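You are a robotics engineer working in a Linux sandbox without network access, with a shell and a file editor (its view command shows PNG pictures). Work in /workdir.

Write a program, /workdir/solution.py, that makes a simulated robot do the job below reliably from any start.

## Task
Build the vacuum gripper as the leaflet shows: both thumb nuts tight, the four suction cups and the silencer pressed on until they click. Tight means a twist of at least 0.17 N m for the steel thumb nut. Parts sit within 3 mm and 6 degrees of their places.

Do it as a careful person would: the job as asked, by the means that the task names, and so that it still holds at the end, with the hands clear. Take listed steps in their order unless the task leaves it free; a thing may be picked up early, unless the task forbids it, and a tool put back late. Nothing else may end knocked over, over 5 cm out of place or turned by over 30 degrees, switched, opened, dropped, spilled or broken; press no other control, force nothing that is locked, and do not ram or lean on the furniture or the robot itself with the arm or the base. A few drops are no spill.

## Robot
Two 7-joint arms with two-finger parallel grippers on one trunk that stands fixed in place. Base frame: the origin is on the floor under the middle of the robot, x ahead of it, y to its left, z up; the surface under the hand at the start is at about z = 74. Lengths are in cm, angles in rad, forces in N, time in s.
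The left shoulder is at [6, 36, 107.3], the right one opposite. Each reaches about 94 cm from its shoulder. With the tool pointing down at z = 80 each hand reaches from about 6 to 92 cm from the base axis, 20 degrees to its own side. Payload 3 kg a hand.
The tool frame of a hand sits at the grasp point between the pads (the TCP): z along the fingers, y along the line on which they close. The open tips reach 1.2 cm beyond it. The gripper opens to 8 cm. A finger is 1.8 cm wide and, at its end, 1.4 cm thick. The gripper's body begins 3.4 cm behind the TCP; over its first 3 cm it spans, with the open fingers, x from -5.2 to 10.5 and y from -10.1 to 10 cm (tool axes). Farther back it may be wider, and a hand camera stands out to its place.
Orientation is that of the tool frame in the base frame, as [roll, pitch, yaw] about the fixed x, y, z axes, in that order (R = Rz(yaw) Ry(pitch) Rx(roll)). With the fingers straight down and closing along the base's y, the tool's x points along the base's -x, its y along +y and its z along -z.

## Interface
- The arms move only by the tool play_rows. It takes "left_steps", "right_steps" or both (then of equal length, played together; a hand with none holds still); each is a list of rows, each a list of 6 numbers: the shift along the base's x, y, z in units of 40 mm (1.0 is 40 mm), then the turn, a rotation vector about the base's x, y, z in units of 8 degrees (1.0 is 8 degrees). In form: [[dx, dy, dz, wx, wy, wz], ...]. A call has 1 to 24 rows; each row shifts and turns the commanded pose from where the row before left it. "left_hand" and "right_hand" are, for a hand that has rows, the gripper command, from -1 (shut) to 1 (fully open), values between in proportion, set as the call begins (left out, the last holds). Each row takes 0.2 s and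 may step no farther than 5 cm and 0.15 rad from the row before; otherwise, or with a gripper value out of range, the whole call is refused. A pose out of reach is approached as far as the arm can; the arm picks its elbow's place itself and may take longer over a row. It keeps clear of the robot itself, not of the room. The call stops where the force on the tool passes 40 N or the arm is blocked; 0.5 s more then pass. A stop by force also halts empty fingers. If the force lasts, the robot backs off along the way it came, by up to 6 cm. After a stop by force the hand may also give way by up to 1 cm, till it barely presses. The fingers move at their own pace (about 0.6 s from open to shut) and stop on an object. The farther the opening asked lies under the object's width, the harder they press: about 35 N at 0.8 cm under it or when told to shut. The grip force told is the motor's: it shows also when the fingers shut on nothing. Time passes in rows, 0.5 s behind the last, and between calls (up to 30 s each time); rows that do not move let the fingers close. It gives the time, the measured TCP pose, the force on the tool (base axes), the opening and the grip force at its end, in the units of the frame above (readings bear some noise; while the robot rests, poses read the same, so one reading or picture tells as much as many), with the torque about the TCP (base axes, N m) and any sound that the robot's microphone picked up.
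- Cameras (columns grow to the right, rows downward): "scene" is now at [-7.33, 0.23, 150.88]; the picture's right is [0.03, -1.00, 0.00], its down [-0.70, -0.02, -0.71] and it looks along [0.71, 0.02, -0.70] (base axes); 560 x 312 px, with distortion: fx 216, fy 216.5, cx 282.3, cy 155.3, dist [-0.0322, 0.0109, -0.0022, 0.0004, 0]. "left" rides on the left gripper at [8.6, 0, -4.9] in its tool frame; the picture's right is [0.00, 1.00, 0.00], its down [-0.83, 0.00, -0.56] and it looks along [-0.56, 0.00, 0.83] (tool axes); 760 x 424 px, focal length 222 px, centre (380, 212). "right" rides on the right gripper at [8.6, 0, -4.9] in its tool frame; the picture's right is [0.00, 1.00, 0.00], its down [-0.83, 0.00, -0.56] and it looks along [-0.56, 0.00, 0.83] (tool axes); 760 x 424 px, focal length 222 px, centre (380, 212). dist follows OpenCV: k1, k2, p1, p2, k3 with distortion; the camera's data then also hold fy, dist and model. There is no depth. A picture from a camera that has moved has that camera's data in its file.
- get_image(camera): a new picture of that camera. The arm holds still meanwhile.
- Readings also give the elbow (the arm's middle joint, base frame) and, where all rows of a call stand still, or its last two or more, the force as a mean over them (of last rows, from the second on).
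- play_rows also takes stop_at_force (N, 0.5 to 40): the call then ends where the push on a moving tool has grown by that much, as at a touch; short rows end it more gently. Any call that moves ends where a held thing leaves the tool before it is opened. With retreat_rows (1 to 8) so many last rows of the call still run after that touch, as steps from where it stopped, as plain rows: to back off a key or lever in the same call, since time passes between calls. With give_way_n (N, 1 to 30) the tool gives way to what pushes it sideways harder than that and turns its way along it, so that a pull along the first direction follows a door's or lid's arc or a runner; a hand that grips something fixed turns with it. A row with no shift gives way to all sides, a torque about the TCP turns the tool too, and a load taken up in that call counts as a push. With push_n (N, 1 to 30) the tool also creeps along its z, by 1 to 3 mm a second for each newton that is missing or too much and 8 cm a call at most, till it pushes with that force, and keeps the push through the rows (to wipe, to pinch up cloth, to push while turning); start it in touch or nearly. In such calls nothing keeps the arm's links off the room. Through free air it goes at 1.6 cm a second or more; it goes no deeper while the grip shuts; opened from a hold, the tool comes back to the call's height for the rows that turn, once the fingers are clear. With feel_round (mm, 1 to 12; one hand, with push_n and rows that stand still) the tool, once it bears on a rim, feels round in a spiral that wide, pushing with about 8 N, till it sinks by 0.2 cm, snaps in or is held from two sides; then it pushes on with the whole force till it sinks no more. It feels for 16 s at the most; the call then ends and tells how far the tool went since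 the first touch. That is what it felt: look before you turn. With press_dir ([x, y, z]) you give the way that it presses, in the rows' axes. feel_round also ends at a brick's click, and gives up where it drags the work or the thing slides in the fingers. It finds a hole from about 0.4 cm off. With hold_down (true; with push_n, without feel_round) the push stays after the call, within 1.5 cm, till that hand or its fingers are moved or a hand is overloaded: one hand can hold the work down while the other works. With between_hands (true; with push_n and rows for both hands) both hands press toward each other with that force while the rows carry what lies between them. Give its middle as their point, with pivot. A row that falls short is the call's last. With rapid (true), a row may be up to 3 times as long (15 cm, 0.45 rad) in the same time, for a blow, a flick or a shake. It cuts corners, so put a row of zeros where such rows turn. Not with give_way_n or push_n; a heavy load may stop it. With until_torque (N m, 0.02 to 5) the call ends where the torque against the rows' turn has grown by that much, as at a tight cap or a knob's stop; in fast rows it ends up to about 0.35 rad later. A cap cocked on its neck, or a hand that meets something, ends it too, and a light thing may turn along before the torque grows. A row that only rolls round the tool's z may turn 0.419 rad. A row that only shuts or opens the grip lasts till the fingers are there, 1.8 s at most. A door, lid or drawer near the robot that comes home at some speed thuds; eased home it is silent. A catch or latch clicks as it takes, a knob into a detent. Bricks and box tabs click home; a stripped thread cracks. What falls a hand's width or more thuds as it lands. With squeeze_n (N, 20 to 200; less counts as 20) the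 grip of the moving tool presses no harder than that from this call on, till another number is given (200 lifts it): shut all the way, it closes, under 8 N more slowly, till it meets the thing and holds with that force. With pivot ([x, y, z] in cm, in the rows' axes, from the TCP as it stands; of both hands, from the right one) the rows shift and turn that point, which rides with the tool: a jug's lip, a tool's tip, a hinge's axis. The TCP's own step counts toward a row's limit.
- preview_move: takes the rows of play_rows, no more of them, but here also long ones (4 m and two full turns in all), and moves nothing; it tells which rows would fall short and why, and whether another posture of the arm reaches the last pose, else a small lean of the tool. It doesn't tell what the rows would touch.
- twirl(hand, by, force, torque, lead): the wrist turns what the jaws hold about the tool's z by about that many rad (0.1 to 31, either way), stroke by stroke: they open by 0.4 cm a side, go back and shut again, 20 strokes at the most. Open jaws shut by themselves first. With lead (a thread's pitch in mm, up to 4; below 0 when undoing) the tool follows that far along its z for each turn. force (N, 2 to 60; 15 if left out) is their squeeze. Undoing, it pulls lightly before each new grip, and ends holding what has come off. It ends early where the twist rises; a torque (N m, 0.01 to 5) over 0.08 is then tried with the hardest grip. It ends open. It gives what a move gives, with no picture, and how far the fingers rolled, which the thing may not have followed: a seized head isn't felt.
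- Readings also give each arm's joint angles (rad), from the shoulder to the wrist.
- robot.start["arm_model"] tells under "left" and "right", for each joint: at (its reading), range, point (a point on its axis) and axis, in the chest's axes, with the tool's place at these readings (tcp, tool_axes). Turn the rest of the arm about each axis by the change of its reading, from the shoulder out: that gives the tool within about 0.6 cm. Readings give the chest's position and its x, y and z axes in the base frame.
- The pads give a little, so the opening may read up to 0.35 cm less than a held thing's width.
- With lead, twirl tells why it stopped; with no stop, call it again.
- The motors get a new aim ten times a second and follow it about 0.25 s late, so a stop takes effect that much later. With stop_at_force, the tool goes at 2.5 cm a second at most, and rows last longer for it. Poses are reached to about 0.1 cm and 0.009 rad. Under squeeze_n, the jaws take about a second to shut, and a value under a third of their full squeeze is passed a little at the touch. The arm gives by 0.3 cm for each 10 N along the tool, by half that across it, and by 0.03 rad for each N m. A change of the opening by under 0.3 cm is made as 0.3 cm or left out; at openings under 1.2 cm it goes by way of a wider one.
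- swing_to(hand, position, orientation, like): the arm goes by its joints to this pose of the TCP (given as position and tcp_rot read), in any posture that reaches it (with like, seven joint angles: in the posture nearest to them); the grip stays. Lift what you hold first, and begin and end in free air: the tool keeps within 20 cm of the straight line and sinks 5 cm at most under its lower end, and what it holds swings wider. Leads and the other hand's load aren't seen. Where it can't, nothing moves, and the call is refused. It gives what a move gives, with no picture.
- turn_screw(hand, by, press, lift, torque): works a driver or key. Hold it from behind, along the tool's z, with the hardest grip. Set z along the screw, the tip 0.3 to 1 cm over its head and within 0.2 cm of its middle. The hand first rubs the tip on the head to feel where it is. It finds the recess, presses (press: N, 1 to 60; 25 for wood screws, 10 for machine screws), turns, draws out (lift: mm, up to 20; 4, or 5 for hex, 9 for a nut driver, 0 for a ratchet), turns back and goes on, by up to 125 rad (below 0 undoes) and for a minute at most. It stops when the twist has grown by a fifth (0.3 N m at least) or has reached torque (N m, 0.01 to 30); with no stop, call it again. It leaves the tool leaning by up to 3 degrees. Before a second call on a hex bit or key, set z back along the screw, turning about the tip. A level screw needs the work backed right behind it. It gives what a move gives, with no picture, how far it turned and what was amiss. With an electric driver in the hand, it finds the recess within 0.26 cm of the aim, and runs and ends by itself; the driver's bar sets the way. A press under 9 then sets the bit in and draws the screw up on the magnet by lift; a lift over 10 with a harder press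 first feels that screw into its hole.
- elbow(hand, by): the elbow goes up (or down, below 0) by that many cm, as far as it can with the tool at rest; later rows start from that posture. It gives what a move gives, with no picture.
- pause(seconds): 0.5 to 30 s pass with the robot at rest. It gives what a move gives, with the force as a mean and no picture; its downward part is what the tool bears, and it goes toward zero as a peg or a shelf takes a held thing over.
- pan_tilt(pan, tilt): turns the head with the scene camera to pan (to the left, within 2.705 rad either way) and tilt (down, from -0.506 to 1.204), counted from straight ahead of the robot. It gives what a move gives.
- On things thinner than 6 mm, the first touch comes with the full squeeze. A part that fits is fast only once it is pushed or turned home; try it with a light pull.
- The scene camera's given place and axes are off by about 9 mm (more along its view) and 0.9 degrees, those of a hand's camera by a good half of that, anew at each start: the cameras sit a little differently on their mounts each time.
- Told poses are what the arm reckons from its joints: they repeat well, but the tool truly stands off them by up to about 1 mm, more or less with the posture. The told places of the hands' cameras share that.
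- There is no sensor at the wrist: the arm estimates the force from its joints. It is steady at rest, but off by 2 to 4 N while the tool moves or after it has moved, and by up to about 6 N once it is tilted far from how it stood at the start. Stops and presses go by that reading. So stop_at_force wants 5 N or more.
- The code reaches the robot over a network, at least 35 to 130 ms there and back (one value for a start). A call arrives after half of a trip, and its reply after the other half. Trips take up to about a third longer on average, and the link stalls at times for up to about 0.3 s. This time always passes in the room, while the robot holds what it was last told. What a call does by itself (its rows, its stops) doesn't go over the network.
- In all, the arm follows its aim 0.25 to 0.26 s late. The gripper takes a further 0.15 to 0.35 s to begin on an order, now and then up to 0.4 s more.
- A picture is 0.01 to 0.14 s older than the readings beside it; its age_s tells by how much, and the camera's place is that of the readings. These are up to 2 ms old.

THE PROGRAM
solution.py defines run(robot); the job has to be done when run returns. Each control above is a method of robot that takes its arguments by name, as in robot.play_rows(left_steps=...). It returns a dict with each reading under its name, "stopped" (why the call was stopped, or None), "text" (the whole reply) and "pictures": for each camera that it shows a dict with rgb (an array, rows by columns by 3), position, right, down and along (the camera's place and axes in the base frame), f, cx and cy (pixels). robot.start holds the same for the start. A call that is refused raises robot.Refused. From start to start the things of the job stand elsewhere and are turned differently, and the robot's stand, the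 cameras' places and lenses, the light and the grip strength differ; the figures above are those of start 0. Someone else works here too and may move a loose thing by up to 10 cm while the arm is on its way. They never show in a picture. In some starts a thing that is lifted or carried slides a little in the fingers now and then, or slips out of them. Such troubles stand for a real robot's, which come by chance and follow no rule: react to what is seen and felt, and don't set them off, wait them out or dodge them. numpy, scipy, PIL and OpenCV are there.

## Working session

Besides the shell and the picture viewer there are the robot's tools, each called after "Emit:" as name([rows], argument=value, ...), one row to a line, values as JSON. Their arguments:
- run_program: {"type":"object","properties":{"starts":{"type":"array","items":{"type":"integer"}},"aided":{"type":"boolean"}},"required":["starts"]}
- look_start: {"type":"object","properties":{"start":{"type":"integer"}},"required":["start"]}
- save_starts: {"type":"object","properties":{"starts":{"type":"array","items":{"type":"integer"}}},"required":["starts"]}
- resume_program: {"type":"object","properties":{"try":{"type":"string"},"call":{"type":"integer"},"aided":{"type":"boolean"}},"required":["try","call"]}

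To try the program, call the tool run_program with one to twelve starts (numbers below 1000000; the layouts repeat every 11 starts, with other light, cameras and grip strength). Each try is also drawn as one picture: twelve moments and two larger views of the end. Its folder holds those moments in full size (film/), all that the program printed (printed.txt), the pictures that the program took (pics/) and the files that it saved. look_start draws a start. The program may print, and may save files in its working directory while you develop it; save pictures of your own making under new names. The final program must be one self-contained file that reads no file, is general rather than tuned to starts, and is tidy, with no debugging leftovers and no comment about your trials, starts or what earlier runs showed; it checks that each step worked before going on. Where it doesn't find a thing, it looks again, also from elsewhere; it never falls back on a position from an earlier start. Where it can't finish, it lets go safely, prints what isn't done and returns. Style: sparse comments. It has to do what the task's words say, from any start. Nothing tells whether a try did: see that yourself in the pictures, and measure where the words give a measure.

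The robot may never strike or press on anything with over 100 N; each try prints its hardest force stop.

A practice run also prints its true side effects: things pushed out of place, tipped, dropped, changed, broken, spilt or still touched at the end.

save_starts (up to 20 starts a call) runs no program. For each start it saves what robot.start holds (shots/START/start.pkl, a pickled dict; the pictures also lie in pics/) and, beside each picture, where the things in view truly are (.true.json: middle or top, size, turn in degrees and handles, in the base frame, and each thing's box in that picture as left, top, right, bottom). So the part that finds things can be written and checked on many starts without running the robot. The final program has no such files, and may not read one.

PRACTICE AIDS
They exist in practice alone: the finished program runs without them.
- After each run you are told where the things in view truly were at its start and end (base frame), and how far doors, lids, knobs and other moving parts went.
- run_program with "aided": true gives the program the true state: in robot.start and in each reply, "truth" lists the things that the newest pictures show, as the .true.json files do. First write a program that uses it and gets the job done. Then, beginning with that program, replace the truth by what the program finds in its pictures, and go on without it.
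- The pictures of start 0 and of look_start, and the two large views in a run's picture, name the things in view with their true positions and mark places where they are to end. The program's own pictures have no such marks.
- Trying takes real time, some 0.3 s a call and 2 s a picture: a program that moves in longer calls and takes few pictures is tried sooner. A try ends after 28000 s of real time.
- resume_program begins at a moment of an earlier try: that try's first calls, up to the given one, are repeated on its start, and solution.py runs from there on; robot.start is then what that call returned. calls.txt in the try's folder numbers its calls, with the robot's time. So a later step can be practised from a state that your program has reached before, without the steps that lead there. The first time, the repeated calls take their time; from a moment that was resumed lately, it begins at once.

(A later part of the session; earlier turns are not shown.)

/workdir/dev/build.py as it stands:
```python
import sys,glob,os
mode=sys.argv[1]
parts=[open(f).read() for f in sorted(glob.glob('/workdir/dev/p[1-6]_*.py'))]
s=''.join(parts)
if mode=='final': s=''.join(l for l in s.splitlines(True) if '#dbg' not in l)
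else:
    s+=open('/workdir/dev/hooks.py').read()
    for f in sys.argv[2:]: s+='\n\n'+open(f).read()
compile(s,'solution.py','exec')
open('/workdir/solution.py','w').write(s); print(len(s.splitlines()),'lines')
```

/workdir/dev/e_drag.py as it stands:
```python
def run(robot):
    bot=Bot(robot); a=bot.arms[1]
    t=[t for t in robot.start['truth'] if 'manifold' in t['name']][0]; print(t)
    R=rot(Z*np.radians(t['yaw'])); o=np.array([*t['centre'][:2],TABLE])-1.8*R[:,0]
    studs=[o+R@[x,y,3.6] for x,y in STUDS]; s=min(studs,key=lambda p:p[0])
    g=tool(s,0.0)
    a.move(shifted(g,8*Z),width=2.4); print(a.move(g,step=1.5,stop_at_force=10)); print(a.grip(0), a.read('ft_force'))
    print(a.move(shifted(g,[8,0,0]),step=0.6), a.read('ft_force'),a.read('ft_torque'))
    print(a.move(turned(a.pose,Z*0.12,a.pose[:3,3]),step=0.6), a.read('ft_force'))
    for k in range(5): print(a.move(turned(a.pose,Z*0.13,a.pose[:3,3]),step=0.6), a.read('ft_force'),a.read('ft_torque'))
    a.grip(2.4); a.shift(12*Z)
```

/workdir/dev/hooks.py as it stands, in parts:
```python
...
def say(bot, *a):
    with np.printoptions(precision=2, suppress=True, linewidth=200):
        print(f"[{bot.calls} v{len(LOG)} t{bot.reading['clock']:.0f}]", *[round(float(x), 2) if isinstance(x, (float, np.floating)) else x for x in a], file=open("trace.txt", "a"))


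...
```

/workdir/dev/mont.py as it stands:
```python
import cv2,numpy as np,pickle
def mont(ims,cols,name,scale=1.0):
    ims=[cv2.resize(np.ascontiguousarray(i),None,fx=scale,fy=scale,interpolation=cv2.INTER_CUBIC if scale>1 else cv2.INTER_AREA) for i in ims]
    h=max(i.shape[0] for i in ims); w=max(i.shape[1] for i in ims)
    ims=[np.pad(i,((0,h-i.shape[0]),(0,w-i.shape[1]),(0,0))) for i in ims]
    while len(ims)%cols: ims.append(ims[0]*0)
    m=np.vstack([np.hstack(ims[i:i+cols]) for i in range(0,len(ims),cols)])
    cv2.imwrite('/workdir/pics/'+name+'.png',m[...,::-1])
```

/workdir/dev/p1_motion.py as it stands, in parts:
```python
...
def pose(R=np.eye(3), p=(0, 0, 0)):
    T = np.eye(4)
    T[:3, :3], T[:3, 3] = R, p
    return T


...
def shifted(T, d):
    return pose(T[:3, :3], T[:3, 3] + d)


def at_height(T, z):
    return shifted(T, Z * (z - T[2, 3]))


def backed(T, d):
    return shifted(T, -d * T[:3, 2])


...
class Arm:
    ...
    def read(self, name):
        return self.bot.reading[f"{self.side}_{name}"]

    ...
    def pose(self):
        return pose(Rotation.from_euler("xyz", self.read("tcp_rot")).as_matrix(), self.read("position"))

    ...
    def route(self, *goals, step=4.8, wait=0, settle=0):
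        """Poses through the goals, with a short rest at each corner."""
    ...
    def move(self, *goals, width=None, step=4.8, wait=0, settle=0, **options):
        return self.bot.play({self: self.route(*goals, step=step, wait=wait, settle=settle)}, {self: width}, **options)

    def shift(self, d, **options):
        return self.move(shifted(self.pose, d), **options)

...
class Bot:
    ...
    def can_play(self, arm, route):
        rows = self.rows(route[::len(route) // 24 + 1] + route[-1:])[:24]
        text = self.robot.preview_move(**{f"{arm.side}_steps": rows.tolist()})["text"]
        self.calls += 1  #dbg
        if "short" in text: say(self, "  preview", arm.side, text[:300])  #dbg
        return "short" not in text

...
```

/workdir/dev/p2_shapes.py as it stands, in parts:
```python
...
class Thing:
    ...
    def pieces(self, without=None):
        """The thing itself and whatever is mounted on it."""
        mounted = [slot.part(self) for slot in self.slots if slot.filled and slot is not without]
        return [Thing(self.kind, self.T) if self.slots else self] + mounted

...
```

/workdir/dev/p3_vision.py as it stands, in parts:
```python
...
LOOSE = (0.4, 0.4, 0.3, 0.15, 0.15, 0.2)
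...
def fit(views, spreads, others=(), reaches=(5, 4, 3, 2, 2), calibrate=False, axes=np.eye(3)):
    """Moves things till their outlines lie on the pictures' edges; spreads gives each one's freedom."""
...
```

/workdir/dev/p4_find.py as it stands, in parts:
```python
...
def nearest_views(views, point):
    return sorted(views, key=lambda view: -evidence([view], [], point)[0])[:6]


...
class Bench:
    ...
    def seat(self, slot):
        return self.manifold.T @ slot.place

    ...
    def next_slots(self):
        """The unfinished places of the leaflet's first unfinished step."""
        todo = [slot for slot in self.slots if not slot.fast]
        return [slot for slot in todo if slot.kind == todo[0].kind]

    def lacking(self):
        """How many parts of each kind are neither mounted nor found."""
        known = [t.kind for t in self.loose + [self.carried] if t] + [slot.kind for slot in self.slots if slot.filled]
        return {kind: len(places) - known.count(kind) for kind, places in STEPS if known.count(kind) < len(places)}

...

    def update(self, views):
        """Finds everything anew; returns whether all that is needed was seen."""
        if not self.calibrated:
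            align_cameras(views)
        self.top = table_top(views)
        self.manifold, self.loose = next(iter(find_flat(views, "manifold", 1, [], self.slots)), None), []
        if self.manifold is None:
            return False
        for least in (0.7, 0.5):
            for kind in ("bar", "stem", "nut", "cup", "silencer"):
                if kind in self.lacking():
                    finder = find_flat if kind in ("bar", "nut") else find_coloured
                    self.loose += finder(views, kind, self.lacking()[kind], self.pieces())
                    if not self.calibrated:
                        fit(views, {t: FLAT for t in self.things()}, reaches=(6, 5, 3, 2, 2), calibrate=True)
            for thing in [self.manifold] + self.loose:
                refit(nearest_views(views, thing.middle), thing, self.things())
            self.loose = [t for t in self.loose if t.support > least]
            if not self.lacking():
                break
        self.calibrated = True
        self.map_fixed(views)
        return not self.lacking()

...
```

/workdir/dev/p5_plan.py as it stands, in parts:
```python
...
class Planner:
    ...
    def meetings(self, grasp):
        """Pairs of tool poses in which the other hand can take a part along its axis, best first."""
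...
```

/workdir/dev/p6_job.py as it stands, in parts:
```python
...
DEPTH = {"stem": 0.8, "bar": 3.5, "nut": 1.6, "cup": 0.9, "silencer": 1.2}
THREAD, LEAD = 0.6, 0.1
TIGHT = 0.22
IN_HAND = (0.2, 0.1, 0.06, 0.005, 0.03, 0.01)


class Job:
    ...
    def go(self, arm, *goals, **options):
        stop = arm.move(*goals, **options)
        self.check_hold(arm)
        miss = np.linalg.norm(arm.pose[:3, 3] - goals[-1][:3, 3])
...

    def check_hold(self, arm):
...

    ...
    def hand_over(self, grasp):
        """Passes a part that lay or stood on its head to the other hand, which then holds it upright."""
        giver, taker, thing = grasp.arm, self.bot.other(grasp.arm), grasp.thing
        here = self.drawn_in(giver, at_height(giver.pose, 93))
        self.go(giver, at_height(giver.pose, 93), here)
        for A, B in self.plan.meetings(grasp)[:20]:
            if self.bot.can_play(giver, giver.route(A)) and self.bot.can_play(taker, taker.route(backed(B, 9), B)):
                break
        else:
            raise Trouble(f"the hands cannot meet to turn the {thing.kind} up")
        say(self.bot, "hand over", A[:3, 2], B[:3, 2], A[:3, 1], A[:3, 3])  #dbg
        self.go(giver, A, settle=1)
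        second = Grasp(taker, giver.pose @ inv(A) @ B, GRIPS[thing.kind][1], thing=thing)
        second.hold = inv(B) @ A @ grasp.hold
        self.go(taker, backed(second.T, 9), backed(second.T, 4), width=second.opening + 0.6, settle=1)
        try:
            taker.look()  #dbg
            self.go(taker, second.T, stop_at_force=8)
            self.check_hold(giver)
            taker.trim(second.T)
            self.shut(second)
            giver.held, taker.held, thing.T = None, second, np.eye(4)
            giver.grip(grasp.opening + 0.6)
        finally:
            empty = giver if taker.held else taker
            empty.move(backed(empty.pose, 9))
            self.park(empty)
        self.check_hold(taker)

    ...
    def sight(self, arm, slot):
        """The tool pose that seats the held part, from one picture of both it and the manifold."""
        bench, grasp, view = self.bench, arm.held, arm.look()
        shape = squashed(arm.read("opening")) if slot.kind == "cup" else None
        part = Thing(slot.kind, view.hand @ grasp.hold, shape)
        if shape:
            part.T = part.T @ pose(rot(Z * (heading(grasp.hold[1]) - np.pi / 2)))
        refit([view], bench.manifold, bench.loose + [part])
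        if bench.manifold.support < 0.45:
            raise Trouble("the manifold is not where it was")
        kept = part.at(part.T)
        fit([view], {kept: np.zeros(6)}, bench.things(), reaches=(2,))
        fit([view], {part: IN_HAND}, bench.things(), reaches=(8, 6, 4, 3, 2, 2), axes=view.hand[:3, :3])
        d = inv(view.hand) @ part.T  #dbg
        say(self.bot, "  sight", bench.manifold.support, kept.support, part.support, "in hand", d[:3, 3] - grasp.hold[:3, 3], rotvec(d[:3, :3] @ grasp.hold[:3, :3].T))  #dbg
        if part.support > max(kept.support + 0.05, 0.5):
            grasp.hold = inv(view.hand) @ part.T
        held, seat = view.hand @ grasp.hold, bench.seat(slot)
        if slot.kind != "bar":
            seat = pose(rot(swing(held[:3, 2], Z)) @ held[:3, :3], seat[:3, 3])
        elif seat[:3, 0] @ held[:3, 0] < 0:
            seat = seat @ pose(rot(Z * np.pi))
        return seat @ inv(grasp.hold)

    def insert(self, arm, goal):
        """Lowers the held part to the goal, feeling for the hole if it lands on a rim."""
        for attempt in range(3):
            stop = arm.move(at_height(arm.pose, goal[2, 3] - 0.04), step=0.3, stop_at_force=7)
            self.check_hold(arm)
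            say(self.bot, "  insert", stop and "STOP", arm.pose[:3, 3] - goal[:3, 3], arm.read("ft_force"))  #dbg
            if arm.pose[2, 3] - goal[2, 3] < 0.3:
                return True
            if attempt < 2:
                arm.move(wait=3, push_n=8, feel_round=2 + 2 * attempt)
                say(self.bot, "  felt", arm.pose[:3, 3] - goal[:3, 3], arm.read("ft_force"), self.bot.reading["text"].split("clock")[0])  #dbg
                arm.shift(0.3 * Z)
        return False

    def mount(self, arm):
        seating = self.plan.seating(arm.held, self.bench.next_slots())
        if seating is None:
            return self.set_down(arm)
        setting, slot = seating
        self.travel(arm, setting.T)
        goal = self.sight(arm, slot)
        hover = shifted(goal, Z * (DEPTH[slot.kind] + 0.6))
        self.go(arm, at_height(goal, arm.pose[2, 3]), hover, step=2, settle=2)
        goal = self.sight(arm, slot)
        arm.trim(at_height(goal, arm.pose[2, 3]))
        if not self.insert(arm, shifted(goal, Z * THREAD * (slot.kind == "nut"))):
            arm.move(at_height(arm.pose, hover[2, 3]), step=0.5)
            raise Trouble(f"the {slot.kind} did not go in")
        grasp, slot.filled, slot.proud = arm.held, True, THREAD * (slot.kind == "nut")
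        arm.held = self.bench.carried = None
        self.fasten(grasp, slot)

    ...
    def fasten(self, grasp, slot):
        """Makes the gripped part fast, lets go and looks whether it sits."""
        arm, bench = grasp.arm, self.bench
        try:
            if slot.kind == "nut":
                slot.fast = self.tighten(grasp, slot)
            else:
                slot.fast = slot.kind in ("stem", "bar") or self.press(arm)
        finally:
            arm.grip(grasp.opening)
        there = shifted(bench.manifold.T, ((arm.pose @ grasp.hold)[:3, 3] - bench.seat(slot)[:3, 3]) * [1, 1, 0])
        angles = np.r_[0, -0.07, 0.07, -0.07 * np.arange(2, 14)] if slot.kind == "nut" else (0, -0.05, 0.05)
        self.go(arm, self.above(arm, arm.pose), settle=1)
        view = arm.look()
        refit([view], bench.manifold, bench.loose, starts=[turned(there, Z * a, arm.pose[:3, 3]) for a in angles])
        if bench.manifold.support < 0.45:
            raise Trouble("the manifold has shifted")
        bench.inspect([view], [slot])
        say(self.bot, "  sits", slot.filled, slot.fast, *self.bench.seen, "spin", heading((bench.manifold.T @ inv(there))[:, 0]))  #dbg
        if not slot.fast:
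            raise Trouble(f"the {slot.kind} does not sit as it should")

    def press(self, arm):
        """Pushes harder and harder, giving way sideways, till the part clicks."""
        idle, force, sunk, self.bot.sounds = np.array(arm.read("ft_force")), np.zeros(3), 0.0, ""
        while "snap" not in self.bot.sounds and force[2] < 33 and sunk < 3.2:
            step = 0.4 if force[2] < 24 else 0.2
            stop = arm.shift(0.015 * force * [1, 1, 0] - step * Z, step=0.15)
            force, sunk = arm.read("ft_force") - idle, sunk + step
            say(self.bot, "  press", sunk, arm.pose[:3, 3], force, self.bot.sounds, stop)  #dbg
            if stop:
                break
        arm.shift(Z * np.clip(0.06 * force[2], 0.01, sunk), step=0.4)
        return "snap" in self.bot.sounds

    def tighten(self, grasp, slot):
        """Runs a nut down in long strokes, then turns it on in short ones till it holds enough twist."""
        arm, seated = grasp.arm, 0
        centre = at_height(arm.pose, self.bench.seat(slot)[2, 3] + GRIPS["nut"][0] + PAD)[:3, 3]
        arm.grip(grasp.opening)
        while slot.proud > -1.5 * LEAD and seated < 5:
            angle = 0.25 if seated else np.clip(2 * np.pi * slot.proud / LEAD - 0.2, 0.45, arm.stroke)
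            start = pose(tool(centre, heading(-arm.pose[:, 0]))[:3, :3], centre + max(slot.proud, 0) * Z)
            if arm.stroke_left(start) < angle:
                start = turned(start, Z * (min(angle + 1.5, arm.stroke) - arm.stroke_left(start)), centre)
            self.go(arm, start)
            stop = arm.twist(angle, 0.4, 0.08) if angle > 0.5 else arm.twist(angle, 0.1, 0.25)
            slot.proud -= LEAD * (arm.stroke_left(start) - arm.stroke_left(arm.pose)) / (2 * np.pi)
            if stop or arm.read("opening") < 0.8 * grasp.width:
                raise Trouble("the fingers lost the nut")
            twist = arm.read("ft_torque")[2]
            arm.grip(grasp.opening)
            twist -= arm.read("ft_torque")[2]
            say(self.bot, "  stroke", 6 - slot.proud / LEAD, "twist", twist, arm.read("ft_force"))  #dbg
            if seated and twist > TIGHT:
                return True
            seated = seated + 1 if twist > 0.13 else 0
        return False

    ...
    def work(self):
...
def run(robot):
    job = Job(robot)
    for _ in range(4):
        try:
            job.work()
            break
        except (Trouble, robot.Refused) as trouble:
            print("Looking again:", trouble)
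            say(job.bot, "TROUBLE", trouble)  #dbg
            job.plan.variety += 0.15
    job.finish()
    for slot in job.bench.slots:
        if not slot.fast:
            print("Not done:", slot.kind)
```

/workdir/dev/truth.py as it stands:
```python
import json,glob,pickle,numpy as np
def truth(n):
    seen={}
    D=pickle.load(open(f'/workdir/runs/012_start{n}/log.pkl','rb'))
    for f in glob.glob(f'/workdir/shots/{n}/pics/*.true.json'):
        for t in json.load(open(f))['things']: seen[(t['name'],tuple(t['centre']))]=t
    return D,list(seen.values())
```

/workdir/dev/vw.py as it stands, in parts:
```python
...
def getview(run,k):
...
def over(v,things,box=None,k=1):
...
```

```bash
cd /workdir/runs; for s in 6 7 8 1; do echo == $s; cut -c1-260 017_start$s/trace.txt | grep -v "survey" | awk '/preview/{n++; if(n>3) next} {print}'; done
```

```text
== 6
[21 v13 t48] take cup right [ 69.51 -17.8   74.96] seen 0.92 [ 0.03 -0.    0.  ] [ 0.  0. -1.]
[23 v13 t53]   opening 1.36 [-0.4, 0.5, -1.0]
[26 v13 t57] set down None [-0.01 -0.    0.02] [-2.2, 1.2, -1.8] [62.84 -7.48 75.5 ]
[30 v14 t67] take cup left [62.74 -7.56 74.96] seen 0.91 [-0.02  0.03  0.  ] [ 0.  0. -1.]
[32 v14 t72]   opening 0.89 [0.6, -1.2, -0.8]
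[35 v14 t73]   preview right right hand would fall short: row 9, 10, 11, 12, 13 (row 9: the arm would meet the other arm; short by 2.8 cm and 0.105 rad; no clear posture reaches the last pose from here; it does with the tool turned by [0.262, 0.0, 0.0] rad abo
[37 v14 t73]   preview right right hand would fall short: row 8, 9, 10, 11, 12, 13 (row 8: the arm would meet the other arm; short by 0.9 cm and 0.035 rad; no clear posture reaches the last pose from here; it does with the tool turned by [0.524, 0.0, 0.0] rad 
[39 v14 t73]   preview right right hand would fall short: row 9, 10, 11, 12, 13 (row 9: the arm would meet the other arm; short by 2.2 cm and 0.105 rad; no clear posture reaches the last pose from here; it does with the tool turned by [0.035, -0.209, -0.157] r
[73 v14 t73] TROUBLE the hands cannot meet to turn the cup up
[96 v26 t114] set down None [-0.02  0.    0.02] [-1.8, 2.3, -1.3] [67.51 -7.89 75.53]
[99 v27 t116] take cup left [67.17 -8.8  74.96] seen 0.91 [-0.02  0.    0.  ] [ 0.  0. -1.]
[101 v27 t121]   opening 0.89 [0.1, 0.5, -0.9]
[142 v27 t122] TROUBLE the hands cannot meet to turn the cup up
[165 v39 t163] set down STOP [ 0.01 -0.04  0.05] [-2.7, 1.6, -1.0] [67.49 -7.93 75.42]
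[168 v40 t166] take cup left [67.19 -8.85 74.96] seen 0.91 [-0.02 -0.01  0.  ] [ 0.  0. -1.]
[170 v40 t171]   opening 0.89 [-1.3, 0.4, -0.4]
[211 v40 t172] TROUBLE the hands cannot meet to turn the cup up
== 7
[21 v13 t50] take cup right [ 88.37 -11.27  75.1 ] seen 0.93 [-0.12 -0.03 -0.  ] [ 0.58  0.02 -0.81]
[23 v13 t54]   opening 1.3 [1.6, -2.4, 0.8]
[26 v13 t61] set down None [ 0.07  0.04 -0.07] [1.2, -0.5, 1.3] [61.71 13.42 75.75]
[30 v14 t70] take cup left [62.16 13.66 75.1 ] seen 0.91 [0.09 0.02 0.  ] [ 0.  0. -1.]
[32 v14 t74]   opening 0.9 [0.1, 1.3, 2.5]
[35 v14 t76] hand over [ 0. -1. -0.] [-0.  1. -0.] [-1.  0. -0.] [54.  0. 95.]
[41 v15 t87]   opening 1.35 [0.2, 0.2, -0.7]
[47 v15 t98] set down None [0.   0.01 0.06] [-0.5, 0.3, 0.1] [62.  13.6 76.4]
[48 v15 t100] haul [-8  0  0] ['stem', 'stem']
[50 v16 t106] take stem right [67.98  5.94 76.15] seen 0.85 [ 0.16  0.05 -0.  ] [ 0.  0. -1.]
[52 v16 t110]   opening 1.18 [0.5, 0.8, 0.5]
[55 v16 t115] set down STOP [ 0.01  0.02 -0.01] [0.4, -0.3, -0.8] [ 61.15 -17.22  76.65]
[56 v16 t117] haul [-8  0  0] ['stem']
[59 v17 t126] take stem left [68.36 10.92 76.15] seen 0.81 [-0.02  0.06 -0.  ] [ 0.  0. -1.]
[61 v17 t130]   opening 1.2 [-0.1, 1.1, 3.6]
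[64 v17 t136] set down None [-0.01  0.04 -0.04] [1.4, 1.6, 4.6] [75.62 34.   76.68]
[65 v17 t137] haul [-8  0  0] []
[67 v18 t142] take manifold left [80.1   6.93 76.2 ] seen 0.86 [-0.06  0.1  -0.  ] [ 0.  0. -1.]
[69 v18 t146]   opening 0.53 [0.1, 2.1, 0.9]
[93 v31 t203] take silencer left [ 59.66 -10.07  74.75] seen 0.72 [-0.06  0.16  0.  ] [ 0.  0. -1.]
[95 v31 t208]   opening 0.45 [-1.3, 1.9, 1.0]
[98 v31 t210]   preview right right hand would fall short: row 8, 9, 10, 11, 12, 13 (row 8: the arm would meet the other arm; short by 4.4 cm and 0.209 rad; no clear posture reaches the last pose from here; it does with the tool turned by [0.262, 0.0, 0.0] rad
[100 v31 t210]   preview right right hand would fall short: row 8, 9, 10, 11, 12, 13 (row 8: the arm would meet the other arm; short by 4.9 cm and 0.209 rad; no clear posture reaches the last pose from here; it does with the tool turned by [0.524, 0.0, 0.0] ra
[102 v31 t210]   preview right right hand would fall short: row 7, 8, 9, 10, 11, 12 (row 7: the arm would meet the other arm; short by 4.2 cm and 0.209 rad; no clear posture reaches the last pose from here; it does with the tool turned by [0.506, 0.0, 0.14] ra
[136 v31 t210] TROUBLE the hands cannot meet to turn the silencer up
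[159 v43 t265] set down STOP [ 0.   -0.11  0.05] [0.7, 3.2, 1.3] [62.58 31.34 75.49]
[162 v44 t268] take silencer left [62.13 29.42 74.75] seen 0.84 [-0.28 -0.07  0.  ] [ 0.  0. -1.]
[164 v44 t273]   opening 0.47 [0.4, 1.7, 1.9]
[167 v44 t274] hand over [ 0.   -0.71 -0.71] [ 0.    0.71 -0.71] [1. 0. 0.] [54.  0. 95.]
[174 v45 t286]   opening 1.4 [3.1, 1.9, -0.7]
[179 v46 t294]   sight 0.81 0.04 0.37 in hand [0.11 0.03 0.02] [ 0. -0. -0.]
[181 v47 t296]   sight 0.83 0.02 0.06 in hand [0.08 0.01 0.01] [-0. -0. -0.]
[184 v47 t300]   insert STOP [0.02 0.08 0.71] [0.2, 1.3, -0.5]
[185 v47 t317]   felt [-0.    0.17  0.31] [-1.8, -0.2, 6.6] 
[187 v47 t319]   insert None [-0.01  0.16  0.31] [-1.7, -0.5, 7.3]
[188 v47 t330]   felt [-0.93  0.26  0.17] [2.3, -2.1, 7.2] 
[190 v47 t331]   insert None [-0.94  0.25  0.17] [4.1, -1.7, 4.3]
[191 v47 t332]   press 0.4 [69.23  0.45 77.87] [-3.3 -1.9  7.1]  None
[192 v47 t334]   press 0.8 [69.23  0.45 77.87] [-6.5 -3.6 14.1]  None
[193 v47 t335]   press 1.2 [69.24  0.45 77.86] [-7.2 -3.4 20.2]  None
[194 v47 t336]   press 1.6 [69.25  0.45 77.74] [-5.9 -3.3 24.7]  None
[195 v47 t337]   press 1.8 [69.23  0.45 77.5 ] [-3.5 -1.4 22.6] heard: snap None
[199 v48 t341]   sits True True 0.79 0.27 [-0.03 -0.    0.1 ] spin -0.07
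== 8
[21 v13 t49] take cup right [ 68.63 -22.12  74.96] seen 0.8 [-0.02  0.04 -0.  ] [ 0.  0. -1.]
[23 v13 t54]   opening 1.38 [-0.6, -1.9, 1.5]
[26 v13 t58] set down None [ 0.07 -0.08 -0.05] [-1.0, -1.8, 3.1] [ 61.31 -16.8   75.5 ]
[30 v14 t68] take cup left [ 61.34 -16.86  74.96] seen 0.84 [ 0.06  0.06 -0.  ] [ 0.  0. -1.]
[32 v14 t73]   opening 0.9 [0.6, 0.6, 0.7]
[35 v14 t74]   preview right right hand would fall short: row 7, 8, 9, 10, 11, 12, 13 (row 7: the arm would meet the other arm; short by 4.1 cm and 0.157 rad; no clear posture reaches the last pose from here; it does with the tool turned by [0.367, -0.279, -0.
[37 v14 t74]   preview right right hand would fall short: row 6, 7, 8, 9, 10, 11, 12, 13 (row 6: the arm would meet the other arm; short by 0.9 cm and 0.035 rad; no clear posture reaches the last pose from here)
[39 v14 t74]   preview right right hand would fall short: row 7, 8, 9, 10, 11, 12, 13 (row 7: the arm would meet the other arm; short by 3.3 cm and 0.157 rad; no clear posture reaches the last pose from here)
[73 v14 t74] TROUBLE the hands cannot meet to turn the cup up
[96 v26 t117] set down None [0.03 0.1  0.02] [0.3, -0.2, 0.1] [72.41 19.23 75.48]
[99 v27 t120] take cup left [71.54 18.67 74.96] seen 0.88 [-0.42  0.13  0.  ] [ 0.  0. -1.]
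[101 v27 t125]   opening 0.9 [-0.7, -0.5, 1.3]
[104 v27 t126] hand over [ 0.   -0.63 -0.78] [-0.    0.63 -0.78] [1. 0. 0.] [54.  0. 95.]
[109 v28 t136]   opening 1.35 [2.4, -1.8, 0.0]
[115 v28 t146] set down STOP [-0.06 -0.08  0.09] [-1.2, 0.1, 1.0] [ 61.6 -16.8  76.4]
[119 v29 t156] take silencer left [86.67 10.48 74.75] seen 0.71 [-0.11  0.02  0.  ] [ 0.34  0.01 -0.94]
[121 v29 t161]   opening 3.18 [0.8, -0.1, 0.3]
[124 v29 t168] set down None [ 0.02 -0.04 -0.01] [-0.7, 0.5, 2.7] [60.51 17.71 75.8 ]
[128 v30 t177] take silencer right [60.4  17.51 74.75] seen 0.68 [-0.04 -0.06  0.  ] [ 0.  0. -1.]
[130 v30 t182]   opening 0.45 [-0.7, -1.3, -0.7]
[171 v30 t183] TROUBLE the hands cannot meet to turn the silencer up
[194 v42 t228] set down None [ 0.   -0.02 -0.01] [0.0, -2.3, 1.1] [ 73.21 -34.9   75.49]
[197 v43 t231] take silencer right [ 73.17 -33.25  74.75] seen 0.72 [-0.02 -0.03  0.  ] [ 0.  0. -1.]
[199 v43 t236]   opening 0.45 [-1.4, -2.3, 0.2]
[202 v43 t238] hand over [ 0.    0.71 -0.71] [ 0.   -0.71 -0.71] [-1.  0. -0.] [54.  0. 95.]
[209 v44 t250]   opening 1.38 [-1.5, 0.4, 2.9]
[214 v45 t258]   sight 0.87 0.23 0.72 in hand [-0.24 -0.02 -0.05] [0. 0. 0.]
[216 v46 t260]   sight 0.81 0.39 0.42 in hand [-0.03 -0.01 -0.01] [0. 0. 0.]
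[217 v46 t262]   insert STOP [-0.    0.01  1.09] [0.7, -0.2, 1.7]
[218 v46 t265]   felt [ 0.05 -0.15  0.48] [0.4, 0.1, 1.6] 
[220 v46 t268]   insert STOP [ 0.12 -0.15  0.48] [-0.5, -0.1, 1.0]
[221 v46 t286]   felt [-0.43 -0.49  0.09] [5.1, -5.0, 9.6] 
[223 v46 t287]   insert None [-0.48 -0.33  0.09] [4.9, -3.7, 7.3]
[224 v46 t288]   press 0.4 [75.71  1.82 77.74] [-3.4  1.7  7.1]  None
[225 v46 t290]   press 0.8 [75.73  1.82 77.42] [-3.5  2.2  7.9] heard: snap None
[229 v47 t294]   sits True True 0.83 0.47 [ 0.   -0.    0.11] spin 0.01
== 1
[19 v12 t16] haul [-6  2  0] []
[22 v13 t52] take manifold left [80.39  6.41 76.2 ] seen 0.83 [ 0.    0.01 -0.  ] [ 0.  0. -1.]
[24 v13 t56]   opening 0.54 [-1.7, 0.9, 1.0]
[48 v26 t102] take silencer left [86.93 20.98 74.75] seen 0.73 [-0.05 -0.02  0.  ] [ 0.34  0.03 -0.94]
[50 v26 t106]   opening 3.2 [0.2, 0.5, 0.3]
[53 v26 t112] set down None [ 0.05  0.05 -0.01] [-0.4, 0.7, -0.4] [68.17 -8.7  75.68]
[57 v27 t123] take silencer right [68.35 -8.85 74.75] seen 0.8 [-0.11 -0.09  0.  ] [ 0.  0. -1.]
[59 v27 t127]   opening 0.48 [0.2, -1.9, 0.2]
[62 v27 t129] hand over [ 0.    0.71 -0.71] [ 0.   -0.71 -0.71] [-1.  0. -0.] [54.  0. 95.]
[69 v28 t139]   opening 1.39 [-0.1, 0.3, -0.5]
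[74 v29 t146]   sight 0.9 0.2 0.67 in hand [-0.19 -0.05 -0.04] [ 0. -0.  0.]
[76 v30 t148]   sight 0.79 0.38 0.41 in hand [-0.04 -0.01 -0.  ] [ 0. -0.  0.]
[79 v30 t153]   insert STOP [-0.06 -0.02  0.55] [-1.4, -1.6, 1.1]
[80 v30 t170]   felt [-0.05 -0.09  0.25] [-4.5, 2.0, 8.1] 
[82 v30 t172]   insert STOP [-0.05 -0.09  0.25] [-0.7, -0.5, 0.8]
[83 v30 t173]   press 0.4 [73.61  2.11 77.91] [-3.1  1.6  6.3]  None
[84 v30 t174]   press 0.8 [73.61  2.11 77.91] [-4.4  3.3 13.2]  None
[85 v30 t175]   press 1.2 [73.61  2.11 77.59] [-4.1  3.2 13.7] heard: snap None
[89 v31 t178]   sits True True 0.83 0.52 [-0.01  0.01  0.02] spin -0.01
```

```bash
cd /workdir/dev; cat vw.py lib.py; ls ../runs/017_start7 | head -20; tail -3 ../runs/017_start7/calls.txt; ls -la --time-style=full-iso ../runs/017_start7/view0{01,12,13,14,15,30,31,32,43,44,45,46,47,48}.pkl | awk '{print $7,$9}'
```

```text
from lib import *
def getview(run,k):
    l=pickle.load(open(f'/workdir/runs/{run}/view{k:03d}.pkl','rb')); c=Camera(); c.error=l['error']; c.table=l['table']
    v=View(l['pic'],c,l['pose'],l['opening']); b=Bench(); st=l['state']
    if st:
        b.manifold=Thing('manifold',st['manifold'],slots=b.slots); b.loose=[Thing(*x) for x in st['loose']]
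        for s,(f,g) in zip(b.slots,st['slots']): s.filled,s.fast=f,g
    return v,b,l
def over(v,things,box=None,k=1):
    im=(255*(np.clip(v.image,0,255)/255)**.75).astype('u1')
    x0,y0,x1,y1=box or (0,0,760,424); im=cv2.resize(im[y0:y1,x0:x1],None,fx=k,fy=k,interpolation=cv2.INTER_CUBIC)
    for t in things:
        for p in v.outline(t,things)[1]: cv2.circle(im,tuple(((p-[x0,y0]+.5)*k).astype(int)),1,(255,0,255),-1)
    return im
if __name__=='__main__':
    run=sys.argv[1]; ims=[]
    for k in map(int,sys.argv[2:]):
        v,b,l=getview(run,k); th=b.pieces() if b.manifold else []
        if l['held']: th.append(Thing(l['held'],v.hand@l['hold']))
        ims.append(over(v,th))
    mont(ims,2,'vw')
import glob,time,pickle,sys
for f in sorted(glob.glob('/workdir/dev/p[1-6]_*.py')): exec(compile(''.join('\n' if '#dbg' in l else l for l in open(f)),f,'exec'))
from truth import truth
from mont import mont
np.set_printoptions(precision=2,suppress=True,linewidth=200)
def load(n):
    D,T=truth(n); cams={s:Camera() for s in SIDES}
    return [View(l['pic'],cams[l['side']],l['pose'],l['opening']) for l in D['log']],cams,T
def crop(view,thing,others=(),size=300,pad=8,reach=2):
    pts,q,nrm,w,cr=view.outline(thing,others)
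    if len(q)<6: return np.zeros((9,9,3),'u1')
    off,cl=view.edge_offsets(thing.kind,q,nrm,cr,reach)
    lo=np.maximum(q.min(0)-pad,0).astype(int); hi=(q.max(0)+pad).astype(int); k=size/max(hi-lo)
    im=cv2.resize((255*(np.clip(view.image[lo[1]:hi[1],lo[0]:hi[0]],0,255)/255)**.75).astype('u1'),None,fx=k,fy=k,interpolation=cv2.INTER_CUBIC)
    for p,n,o,c in zip(q,nrm,off,cl):
        cv2.circle(im,tuple(((p-lo+.5)*k).astype(int)),1,(255,0,255),-1)
        if c>.2: cv2.line(im,tuple(((p-lo+.5)*k).astype(int)),tuple(((p+n*o-lo+.5)*k).astype(int)),(0,255,255),1)
    return im
calls.txt
film
film.png
pics
printed.txt
solution.py
trace.txt
view001.pkl
view002.pkl
view003.pkl
view004.pkl
view005.pkl
view006.pkl
view007.pkl
view008.pkl
view009.pkl
view010.pkl
view011.pkl
view012.pkl
view013.pkl
198 341.1 s play_rows
199 341.2 s get_image
200 345.4 s play_rows
15:20:53.231939828 ../runs/017_start7/view001.pkl
15:21:34.243196438 ../runs/017_start7/view012.pkl
15:24:21.474335436 ../runs/017_start7/view013.pkl
15:25:21.039890176 ../runs/017_start7/view014.pkl
15:26:09.947610527 ../runs/017_start7/view015.pkl
15:30:42.807939828 ../runs/017_start7/view030.pkl
15:32:20.913731800 ../runs/017_start7/view031.pkl
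15:33:52.055681879 ../runs/017_start7/view032.pkl
15:34:41.134764611 ../runs/017_start7/view043.pkl
15:37:16.495939828 ../runs/017_start7/view044.pkl
15:38:03.353839680 ../runs/017_start7/view045.pkl
15:39:01.272290549 ../runs/017_start7/view046.pkl
15:39:10.260305493 ../runs/017_start7/view047.pkl
15:43:39.355605039 ../runs/017_start7/view048.pkl
```

```bash
cd /workdir/dev; export OMP_NUM_THREADS=1; cat > d7.py <<'EOF'
from vw import *
ims=[]
for run,ks in (('017_start7',(45,46,47,48)),('017_start8',(44,45,46,47)),('017_start1',(28,29,30,31))):
    for k in ks:
        v,b,l=getview(run,k); th=b.pieces()
        if l['held']: th.append(Thing(l['held'],v.hand@l['hold']))
        ims.append(over(v,th[-1:] if l['held'] else th,(320,190,440,330),3))
mont(ims,4,'vw')
EOF
python d7.py; cat mont.py
```

```text
import cv2,numpy as np,pickle
def mont(ims,cols,name,scale=1.0):
    ims=[cv2.resize(np.ascontiguousarray(i),None,fx=scale,fy=scale,interpolation=cv2.INTER_CUBIC if scale>1 else cv2.INTER_AREA) for i in ims]
    h=max(i.shape[0] for i in ims); w=max(i.shape[1] for i in ims)
    ims=[np.pad(i,((0,h-i.shape[0]),(0,w-i.shape[1]),(0,0))) for i in ims]
    while len(ims)%cols: ims.append(ims[0]*0)
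    m=np.vstack([np.hstack(ims[i:i+cols]) for i in range(0,len(ims),cols)])
    cv2.imwrite('/workdir/pics/'+name+'.png',m[...,::-1])
```

View /workdir/pics/vw.png

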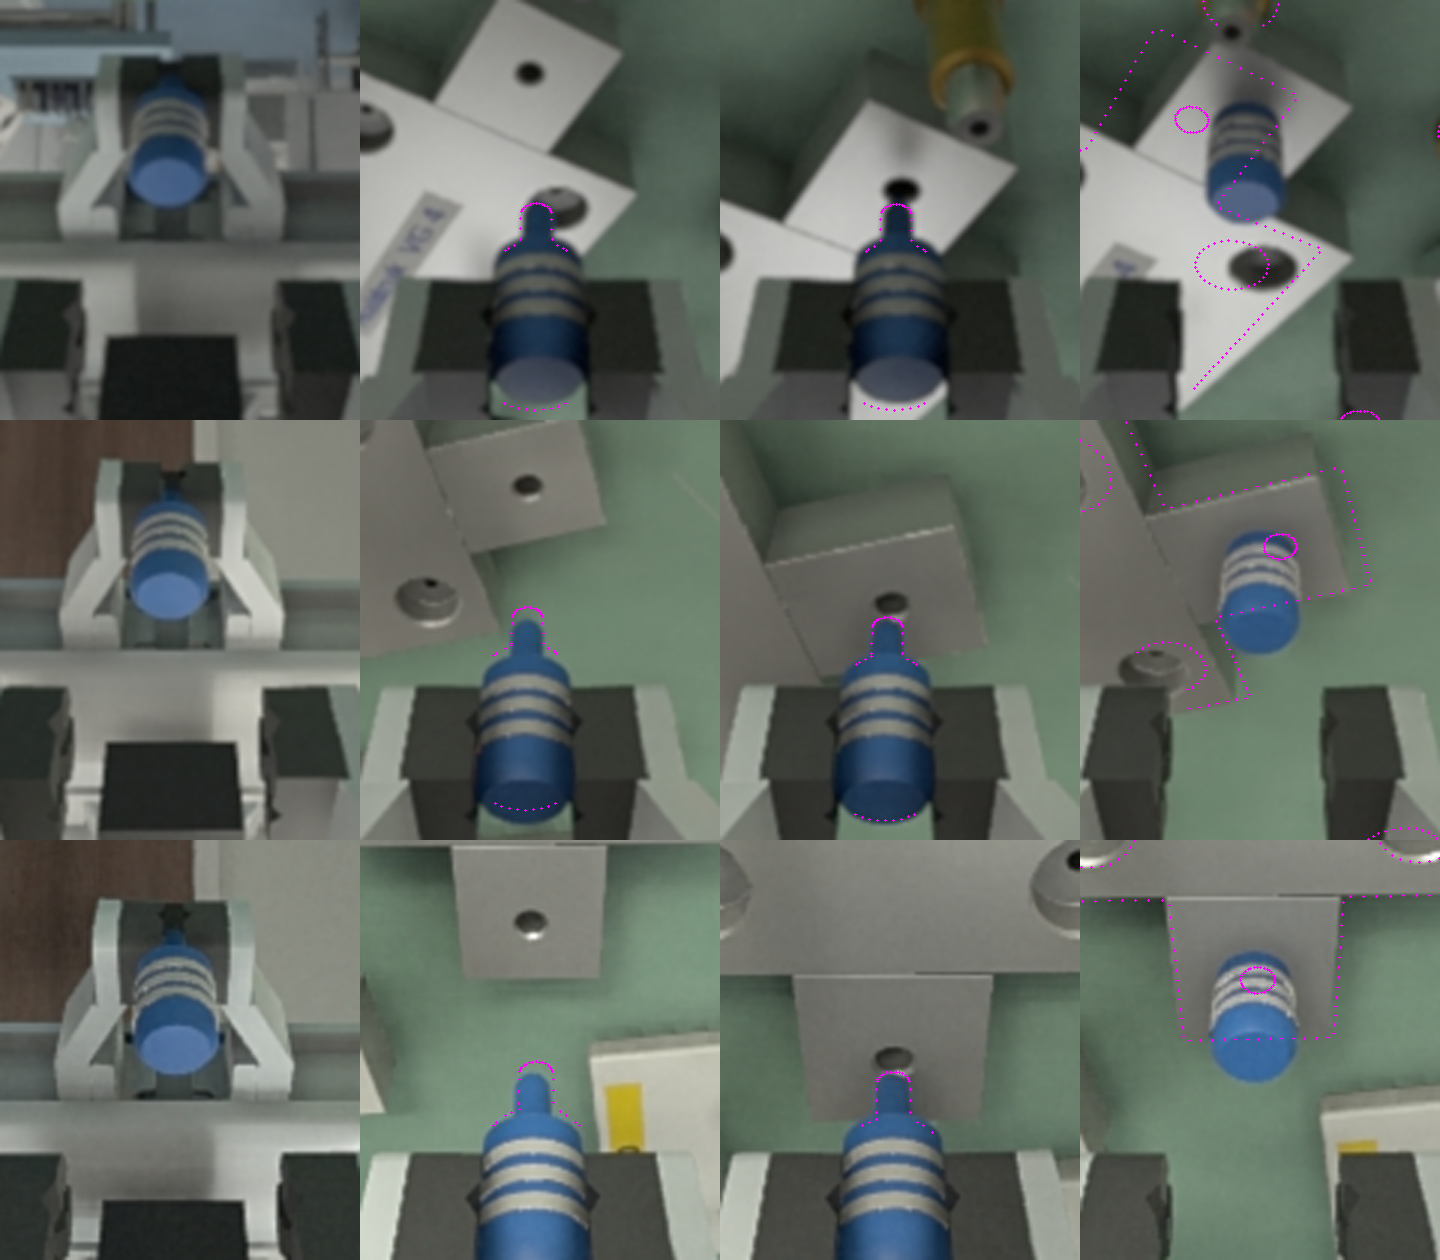

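```bash
cd /workdir/runs; for d in 012_start*; do echo $d $(stat -c %w $d/solution.py | cut -c12-19) $(stat -c %y $d/solution.py | cut -c12-19) $(ls -la --time-style=full-iso $d/pics | awk 'NR>3{print $7}' | sort | sed -n '1p;$p' | cut -c1-8) $(stat -c %y $d/film.png | cut -c12-19); done; for d in 017_start*; do echo $d $(ls -la --time-style=full-iso $d/view001.pkl $d/view012.pkl $d/view013.pkl | awk '{print $7}' | cut -c1-8); done; nproc; cat 017_start8/printed.txt | head -5; ls 017_start8/film
```

```text
012_start0 09:57:20 09:57:20 00:00:00 00:00:00 00:00:00
012_start1 09:57:21 09:57:21 00:00:00 00:00:00 00:00:00
012_start10 09:57:20 09:57:20 00:00:00 00:00:00 00:00:00
012_start2 09:56:56 09:56:56 00:00:00 00:00:00 00:00:00
012_start3 09:57:20 09:57:20 00:00:00 00:00:00 00:00:00
012_start4 09:57:43 09:57:43 00:00:00 00:00:00 00:00:00
012_start5 09:56:56 09:56:56 00:00:00 00:00:00 00:00:00
012_start6 09:57:44 09:57:44 00:00:00 00:00:00 00:00:00
012_start7 09:57:44 09:57:44 00:00:00 00:00:00 00:00:00
012_start8 09:56:55 09:56:55 00:00:00 00:00:00 00:00:00
012_start9 09:56:56 09:56:56 00:00:00 00:00:00 00:00:00
017_start1 15:21:04 15:21:41 15:25:01
017_start6 15:20:53 15:21:31 15:23:56
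017_start7 15:20:53 15:21:34 15:24:21
017_start8 15:20:54 15:21:35 15:23:48
2
00_0s.png
01_13s.png
02_58s.png
03_75s.png
04_94s.png
05_120s.png
06_143s.png
07_160s.png
08_193s.png
09_223s.png
10_262s.png
11_298s.png
```

```bash
cd /workdir/runs; grep -h -A14 "take cup" 015_start*/trace.txt | grep -v stroke | grep -B6 -A8 press | cut -c1-200 | head -50; grep -h "insert\|felt" 015_start*/trace.txt | cut -c1-110 | head -50
```

```text
--
[2502 v73 t2545] take cup left [82.16 17.96 75.1 ] seen 0.82 [-0.01  0.07  0.  ] [ 0.  0. -1.]
[2506 v73 t2552]   opening 1.54 [-0.3, -1.3, -0.9]
[2508 v74 t2555]   sight 0.91 0.9 in hand [-0.04 -0.03 -0.08] [-0.01 -0.    2.77] to go [ 0.   -0.03 -2.34]
[2510 v75 t2556]   sight 0.87 0.82 in hand [-0.02 -0.03 -0.07] [-0.01 -0.    2.77] to go [ 0.02 -0.04 -1.52]
[2513 v75 t2560]   insert None [ 0.04 -0.06  0.14] [-2.9, -1.6, -0.3]
[2514 v75 t2562]   press 0.4 80.02 [-3.5, -1.0, 5.7] 
[2515 v75 t2563]   press 0.8 80.02 [-6.2, -0.7, 11.8] 
[2516 v75 t2565]   press 1.2 80.01 [-7.0, 0.4, 18.0] 
[2517 v75 t2567]   press 1.6 79.86 [-8.7, 2.6, 22.0] heard: snap
[2521 v76 t2570]   sits True True 0.87 0.93 [-0.01  0.02  0.08]
[2524 v77 t2577] take cup right [ 69.47 -17.78  74.96] seen 0.89 [0.01 0.01 0.  ] [ 0.  0. -1.]
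[2528 v77 t2585]   opening 1.36 [0.3, 0.9, -0.9]
[2531 v77 t2589] set down None [-0.    0.    0.02] [0.0, -0.2, 1.5] [67.15 -8.71 75.49]
[2535 v78 t2598] take cup left [67.08 -8.75 75.05] seen 0.9 [-0.11  0.06  0.  ] [ 0.  0. -1.]
[2539 v78 t2605]   opening 0.88 [-1.2, -1.8, -1.8]
[2540 v78 t2606] TROUBLE the hands cannot meet to turn the cup up
[30 v15 t64]   insert None [ 0.03  0.02 -0.03] [-0.2, -0.6, 2.1]
[42 v19 t82]   insert None [ 0.06 -0.03  0.  ] [0.2, -0.8, 1.7]
[66 v24 t123]   insert stopped in row 4 (left hand): the force on the tool changed by as much as was asked; th
[67 v24 t129]   felt [0.1  0.01 0.32] [-0.3, -1.7, 1.1] 
[69 v24 t131]   insert stopped in row 3 (left hand): the force on the tool changed by as much as was asked; th
[70 v24 t140]   felt [0.22 0.45 0.27] [-1.4, -0.8, 3.1] 
[72 v24 t142]   insert None [0.26 0.44 0.27] [-3.1, -0.9, 5.1]
[97 v29 t185]   insert stopped in row 5 (right hand): the force on the tool changed by as much as was asked; t
[98 v29 t188]   felt [-0.15 -0.05  0.06] [0.0, -0.6, 0.9] 
[100 v29 t190]   insert None [-0.15 -0.05  0.06] [-0.8, -2.7, 3.8]
[117 v33 t216]   insert None [-0.04  0.05  0.09] [-0.4, -0.4, 0.4]
[161 v50 t285]   insert None [ 0.05 -0.02  0.02] [-1.3, 1.5, 0.9]
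[175 v54 t304]   insert stopped in row 6 (left hand): the force on the tool changed by as much as was asked; t
[818 v72 t1058]   insert None [-0.    0.11 -0.08] [0.5, 0.6, 1.5]
[55 v28 t115]   insert None [ 0.01  0.07 -0.04] [-0.3, -0.5, 1.0]
[94 v46 t191]   insert None [-0.01  0.01 -0.01] [0.0, -0.1, 1.2]
[118 v51 t225]   insert None [0.01 0.02 0.02] [0.1, -0.7, -0.9]
[32 v15 t66]   insert None [-0.04 -0.02  0.01] [2.1, 2.2, 0.7]
[80 v34 t138]   insert stopped in row 5 (left hand): the force on the tool changed by as much as was asked; th
[81 v34 t145]   felt [-0.42  0.35  0.01] [-0.3, 3.4, -0.3] 
[83 v34 t147]   insert None [-0.44  0.32  0.06] [-1.0, 3.2, -0.8]
[99 v38 t172]   insert None [0.02 0.03 0.02] [1.5, 0.0, -0.5]
[124 v43 t207]   insert stopped in row 5 (right hand): the force on the tool changed by as much as was asked; 
[125 v43 t211]   felt [-0.02 -0.19  0.01] [2.0, 0.3, 0.5] 
[127 v43 t212]   insert None [-0.04 -0.17  0.03] [2.6, 0.3, 0.8]
[141 v47 t233]   insert None [ 0.02 -0.02 -0.01] [1.4, 0.5, -0.8]
[156 v51 t258]   insert None [-0.01  0.    0.04] [-0.1, 1.3, 3.0]
[172 v55 t281]   insert stopped in row 6 (right hand): the force on the tool changed by as much as was asked; 
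[302 v71 t494]   insert None [-0.06  0.07 -0.03] [0.4, 2.5, -2.4]
[28 v15 t62]   insert None [ 0.03 -0.04 -0.02] [-1.7, 0.6, 1.8]
[44 v19 t83]   insert None [0.07 0.04 0.01] [-0.2, -1.2, 0.8]
[60 v23 t104]   insert None [-0.02  0.03 -0.  ] [0.8, 0.4, 0.1]
[76 v27 t123]   insert None [ 0.06 -0.04  0.03] [-1.5, -1.3, 1.0]
[92 v31 t144]   insert None [-0.01 -0.01  0.04] [-2.5, 2.2, 0.5]
[107 v35 t164]   insert stopped in row 12 (left hand): the force on the tool changed by as much as was asked; 
[108 v35 t175]   felt [-0.65 -0.22 -0.12] [-2.9, 0.6, 6.9] 
[110 v35 t176]   insert None [-0.65 -0.21 -0.11] [-1.0, 0.4, -0.2]
[126 v39 t200]   insert None [ 0.03  0.05 -0.02] [-1.0, 0.0, 1.3]
[366 v44 t493]   insert stopped in row 6 (left hand): the force on the tool changed by as much as was asked; t
[2513 v75 t2560]   insert None [ 0.04 -0.06  0.14] [-2.9, -1.6, -0.3]
```

```bash
cd /workdir/dev; python - <<'EOF'
import re
s=open('p6_job.py').read()
def rep(a,b):
    global s
    assert s.count(a)==1,(s.count(a),a)
    s=s.replace(a,b)
rep('''            if self.bot.can_play(giver, giver.route(A)) and self.bot.can_play(taker, taker.route(backed(B, 9), B)):
                break
        else:''','''            if self.bot.can_play(giver, giver.route(A)):
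                self.go(giver, A, settle=1)
                if self.bot.can_play(taker, taker.route(backed(B, 9), B)):
                    break
        else:''')
rep('''        self.go(giver, A, settle=1)
        second =''','''        second =''')
rep("self.plan.meetings(grasp)[:20]","self.plan.meetings(grasp)[:12]")
rep('''THREAD, LEAD = 0.6, 0.1
''','''CATCH = {"stem": 0.0, "bar": 0.0, "nut": 0.6, "cup": 0.15, "silencer": 0.33}
LEAD = 0.1
''')
a=s.index('    def insert(self'); b=s.index('    def mount(self')
s=s[:a]+'''    def insert(self, arm, goal):
        """Lowers the held part to the goal, feeling for the hole if it lands on a rim."""
        for reach in (2, 4, 0):
            stop = arm.move(at_height(arm.pose, goal[2, 3] - 0.04), step=0.3, stop_at_force=7)
            say(self.bot, "  insert", stop and "STOP", arm.pose[:3, 3] - goal[:3, 3], arm.read("ft_force"))  #dbg
            if arm.pose[2, 3] > goal[2, 3] + 0.3:
                arm.shift(-0.3 * Z, step=0.15)
                say(self.bot, "  leant", arm.pose[:3, 3] - goal[:3, 3], arm.read("ft_force"))  #dbg
            self.check_hold(arm)
            if arm.pose[2, 3] < goal[2, 3] + 0.35:
                return True
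            if reach:
                arm.move(wait=3, push_n=8, feel_round=reach)
                say(self.bot, "  felt", arm.pose[:3, 3] - goal[:3, 3], arm.read("ft_force"), self.bot.reading["text"].split("clock")[0])  #dbg
                arm.shift(0.3 * Z)
        return False

'''+s[b:]
rep("stop = arm.move(at_height(arm.pose, goal[2, 3] - 0.04), step=0.3, stop_at_force=7)\n            say(self.bot, \"  insert\", stop and \"STOP\",","arm.move(at_height(arm.pose, goal[2, 3] - 0.04), step=0.3, stop_at_force=7)\n            say(self.bot, \"  insert\", self.bot.reading['stopped'] and \"STOP\",")
rep('''shifted(goal, Z * THREAD * (slot.kind == "nut"))''','''shifted(goal, Z * CATCH[slot.kind])''')
rep('''True, THREAD * (slot.kind == "nut")''','''True, CATCH[slot.kind]''')
a=s.index('    def press(self'); b=s.index('    def tighten(self')
s=s[:a]+'''    def press(self, arm, slot):
        """Pushes harder and harder, giving way sideways, till the part clicks."""
        force, sunk, stop, self.bot.sounds = np.zeros(3), 0.0, None, ""
        while "snap" not in self.bot.sounds and not stop and sunk < 3.6:
            step = 0.4 if force[2] < 24 else 0.25
            stop = arm.shift(0.015 * force * [1, 1, 0] - step * Z, step=0.15)
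            force, sunk = np.array(arm.read("ft_force")), sunk + step
            say(self.bot, "  press", sunk, arm.pose[:3, 3], force, self.bot.sounds, stop)  #dbg
        arm.shift(Z * np.clip(0.06 * force[2], 0.01, sunk), step=0.4)
        if "snap" in self.bot.sounds:
            slot.proud = 0.0
        return slot.proud == 0

'''+s[b:]
rep("self.press(arm)","self.press(arm, slot)")
rep('''        fit([view], {part: IN_HAND}, bench''','''        fit([view], {part: HANDED if slot.kind == "silencer" else IN_HAND}, bench''')
rep('''IN_HAND = (0.2, 0.1, 0.06, 0.005, 0.03, 0.01)
''','''IN_HAND = (0.2, 0.1, 0.06, 0.005, 0.03, 0.01)
HANDED = (0.15, 0.1, 0.15, 0.005, 0.02, 0.01)
''')
rep("range(4):\n        try:\n            job.work()","range(5):\n        try:\n            job.work()")
open('p6_job.py','w').write(s)

s=open('p4_find.py').read()
rep('''    def update(self, views):''','''    def find_fallen(self, views, kind):
        """Parts that have dropped onto the places meant for them."""
        found = []
        for slot in self.next_slots():
            if slot.kind == kind and not slot.filled:
                tries = [Thing(kind, shifted(self.seat(slot), h * Z)) for h in (0.2, 0.8, 1.6, 2.5)]
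                for part in tries:
                    fit(nearest_views(views, part.middle), {part: LOOSE}, self.pieces())
                found.append(max(tries, key=lambda t: t.support))
        return sorted([t for t in found if t.support > 0.62], key=lambda t: -t.support)[:self.lacking()[kind]]

    def update(self, views):''')
rep('''            self.loose = [t for t in self.loose if t.support > least]
''','''            self.loose = [t for t in self.loose if t.support > least]
            for kind in self.lacking() if self.calibrated else []:
                self.loose += self.find_fallen(views, kind)
''')
open('p4_find.py','w').write(s)
EOF
python build.py dev
```

```text
1507 lines
```

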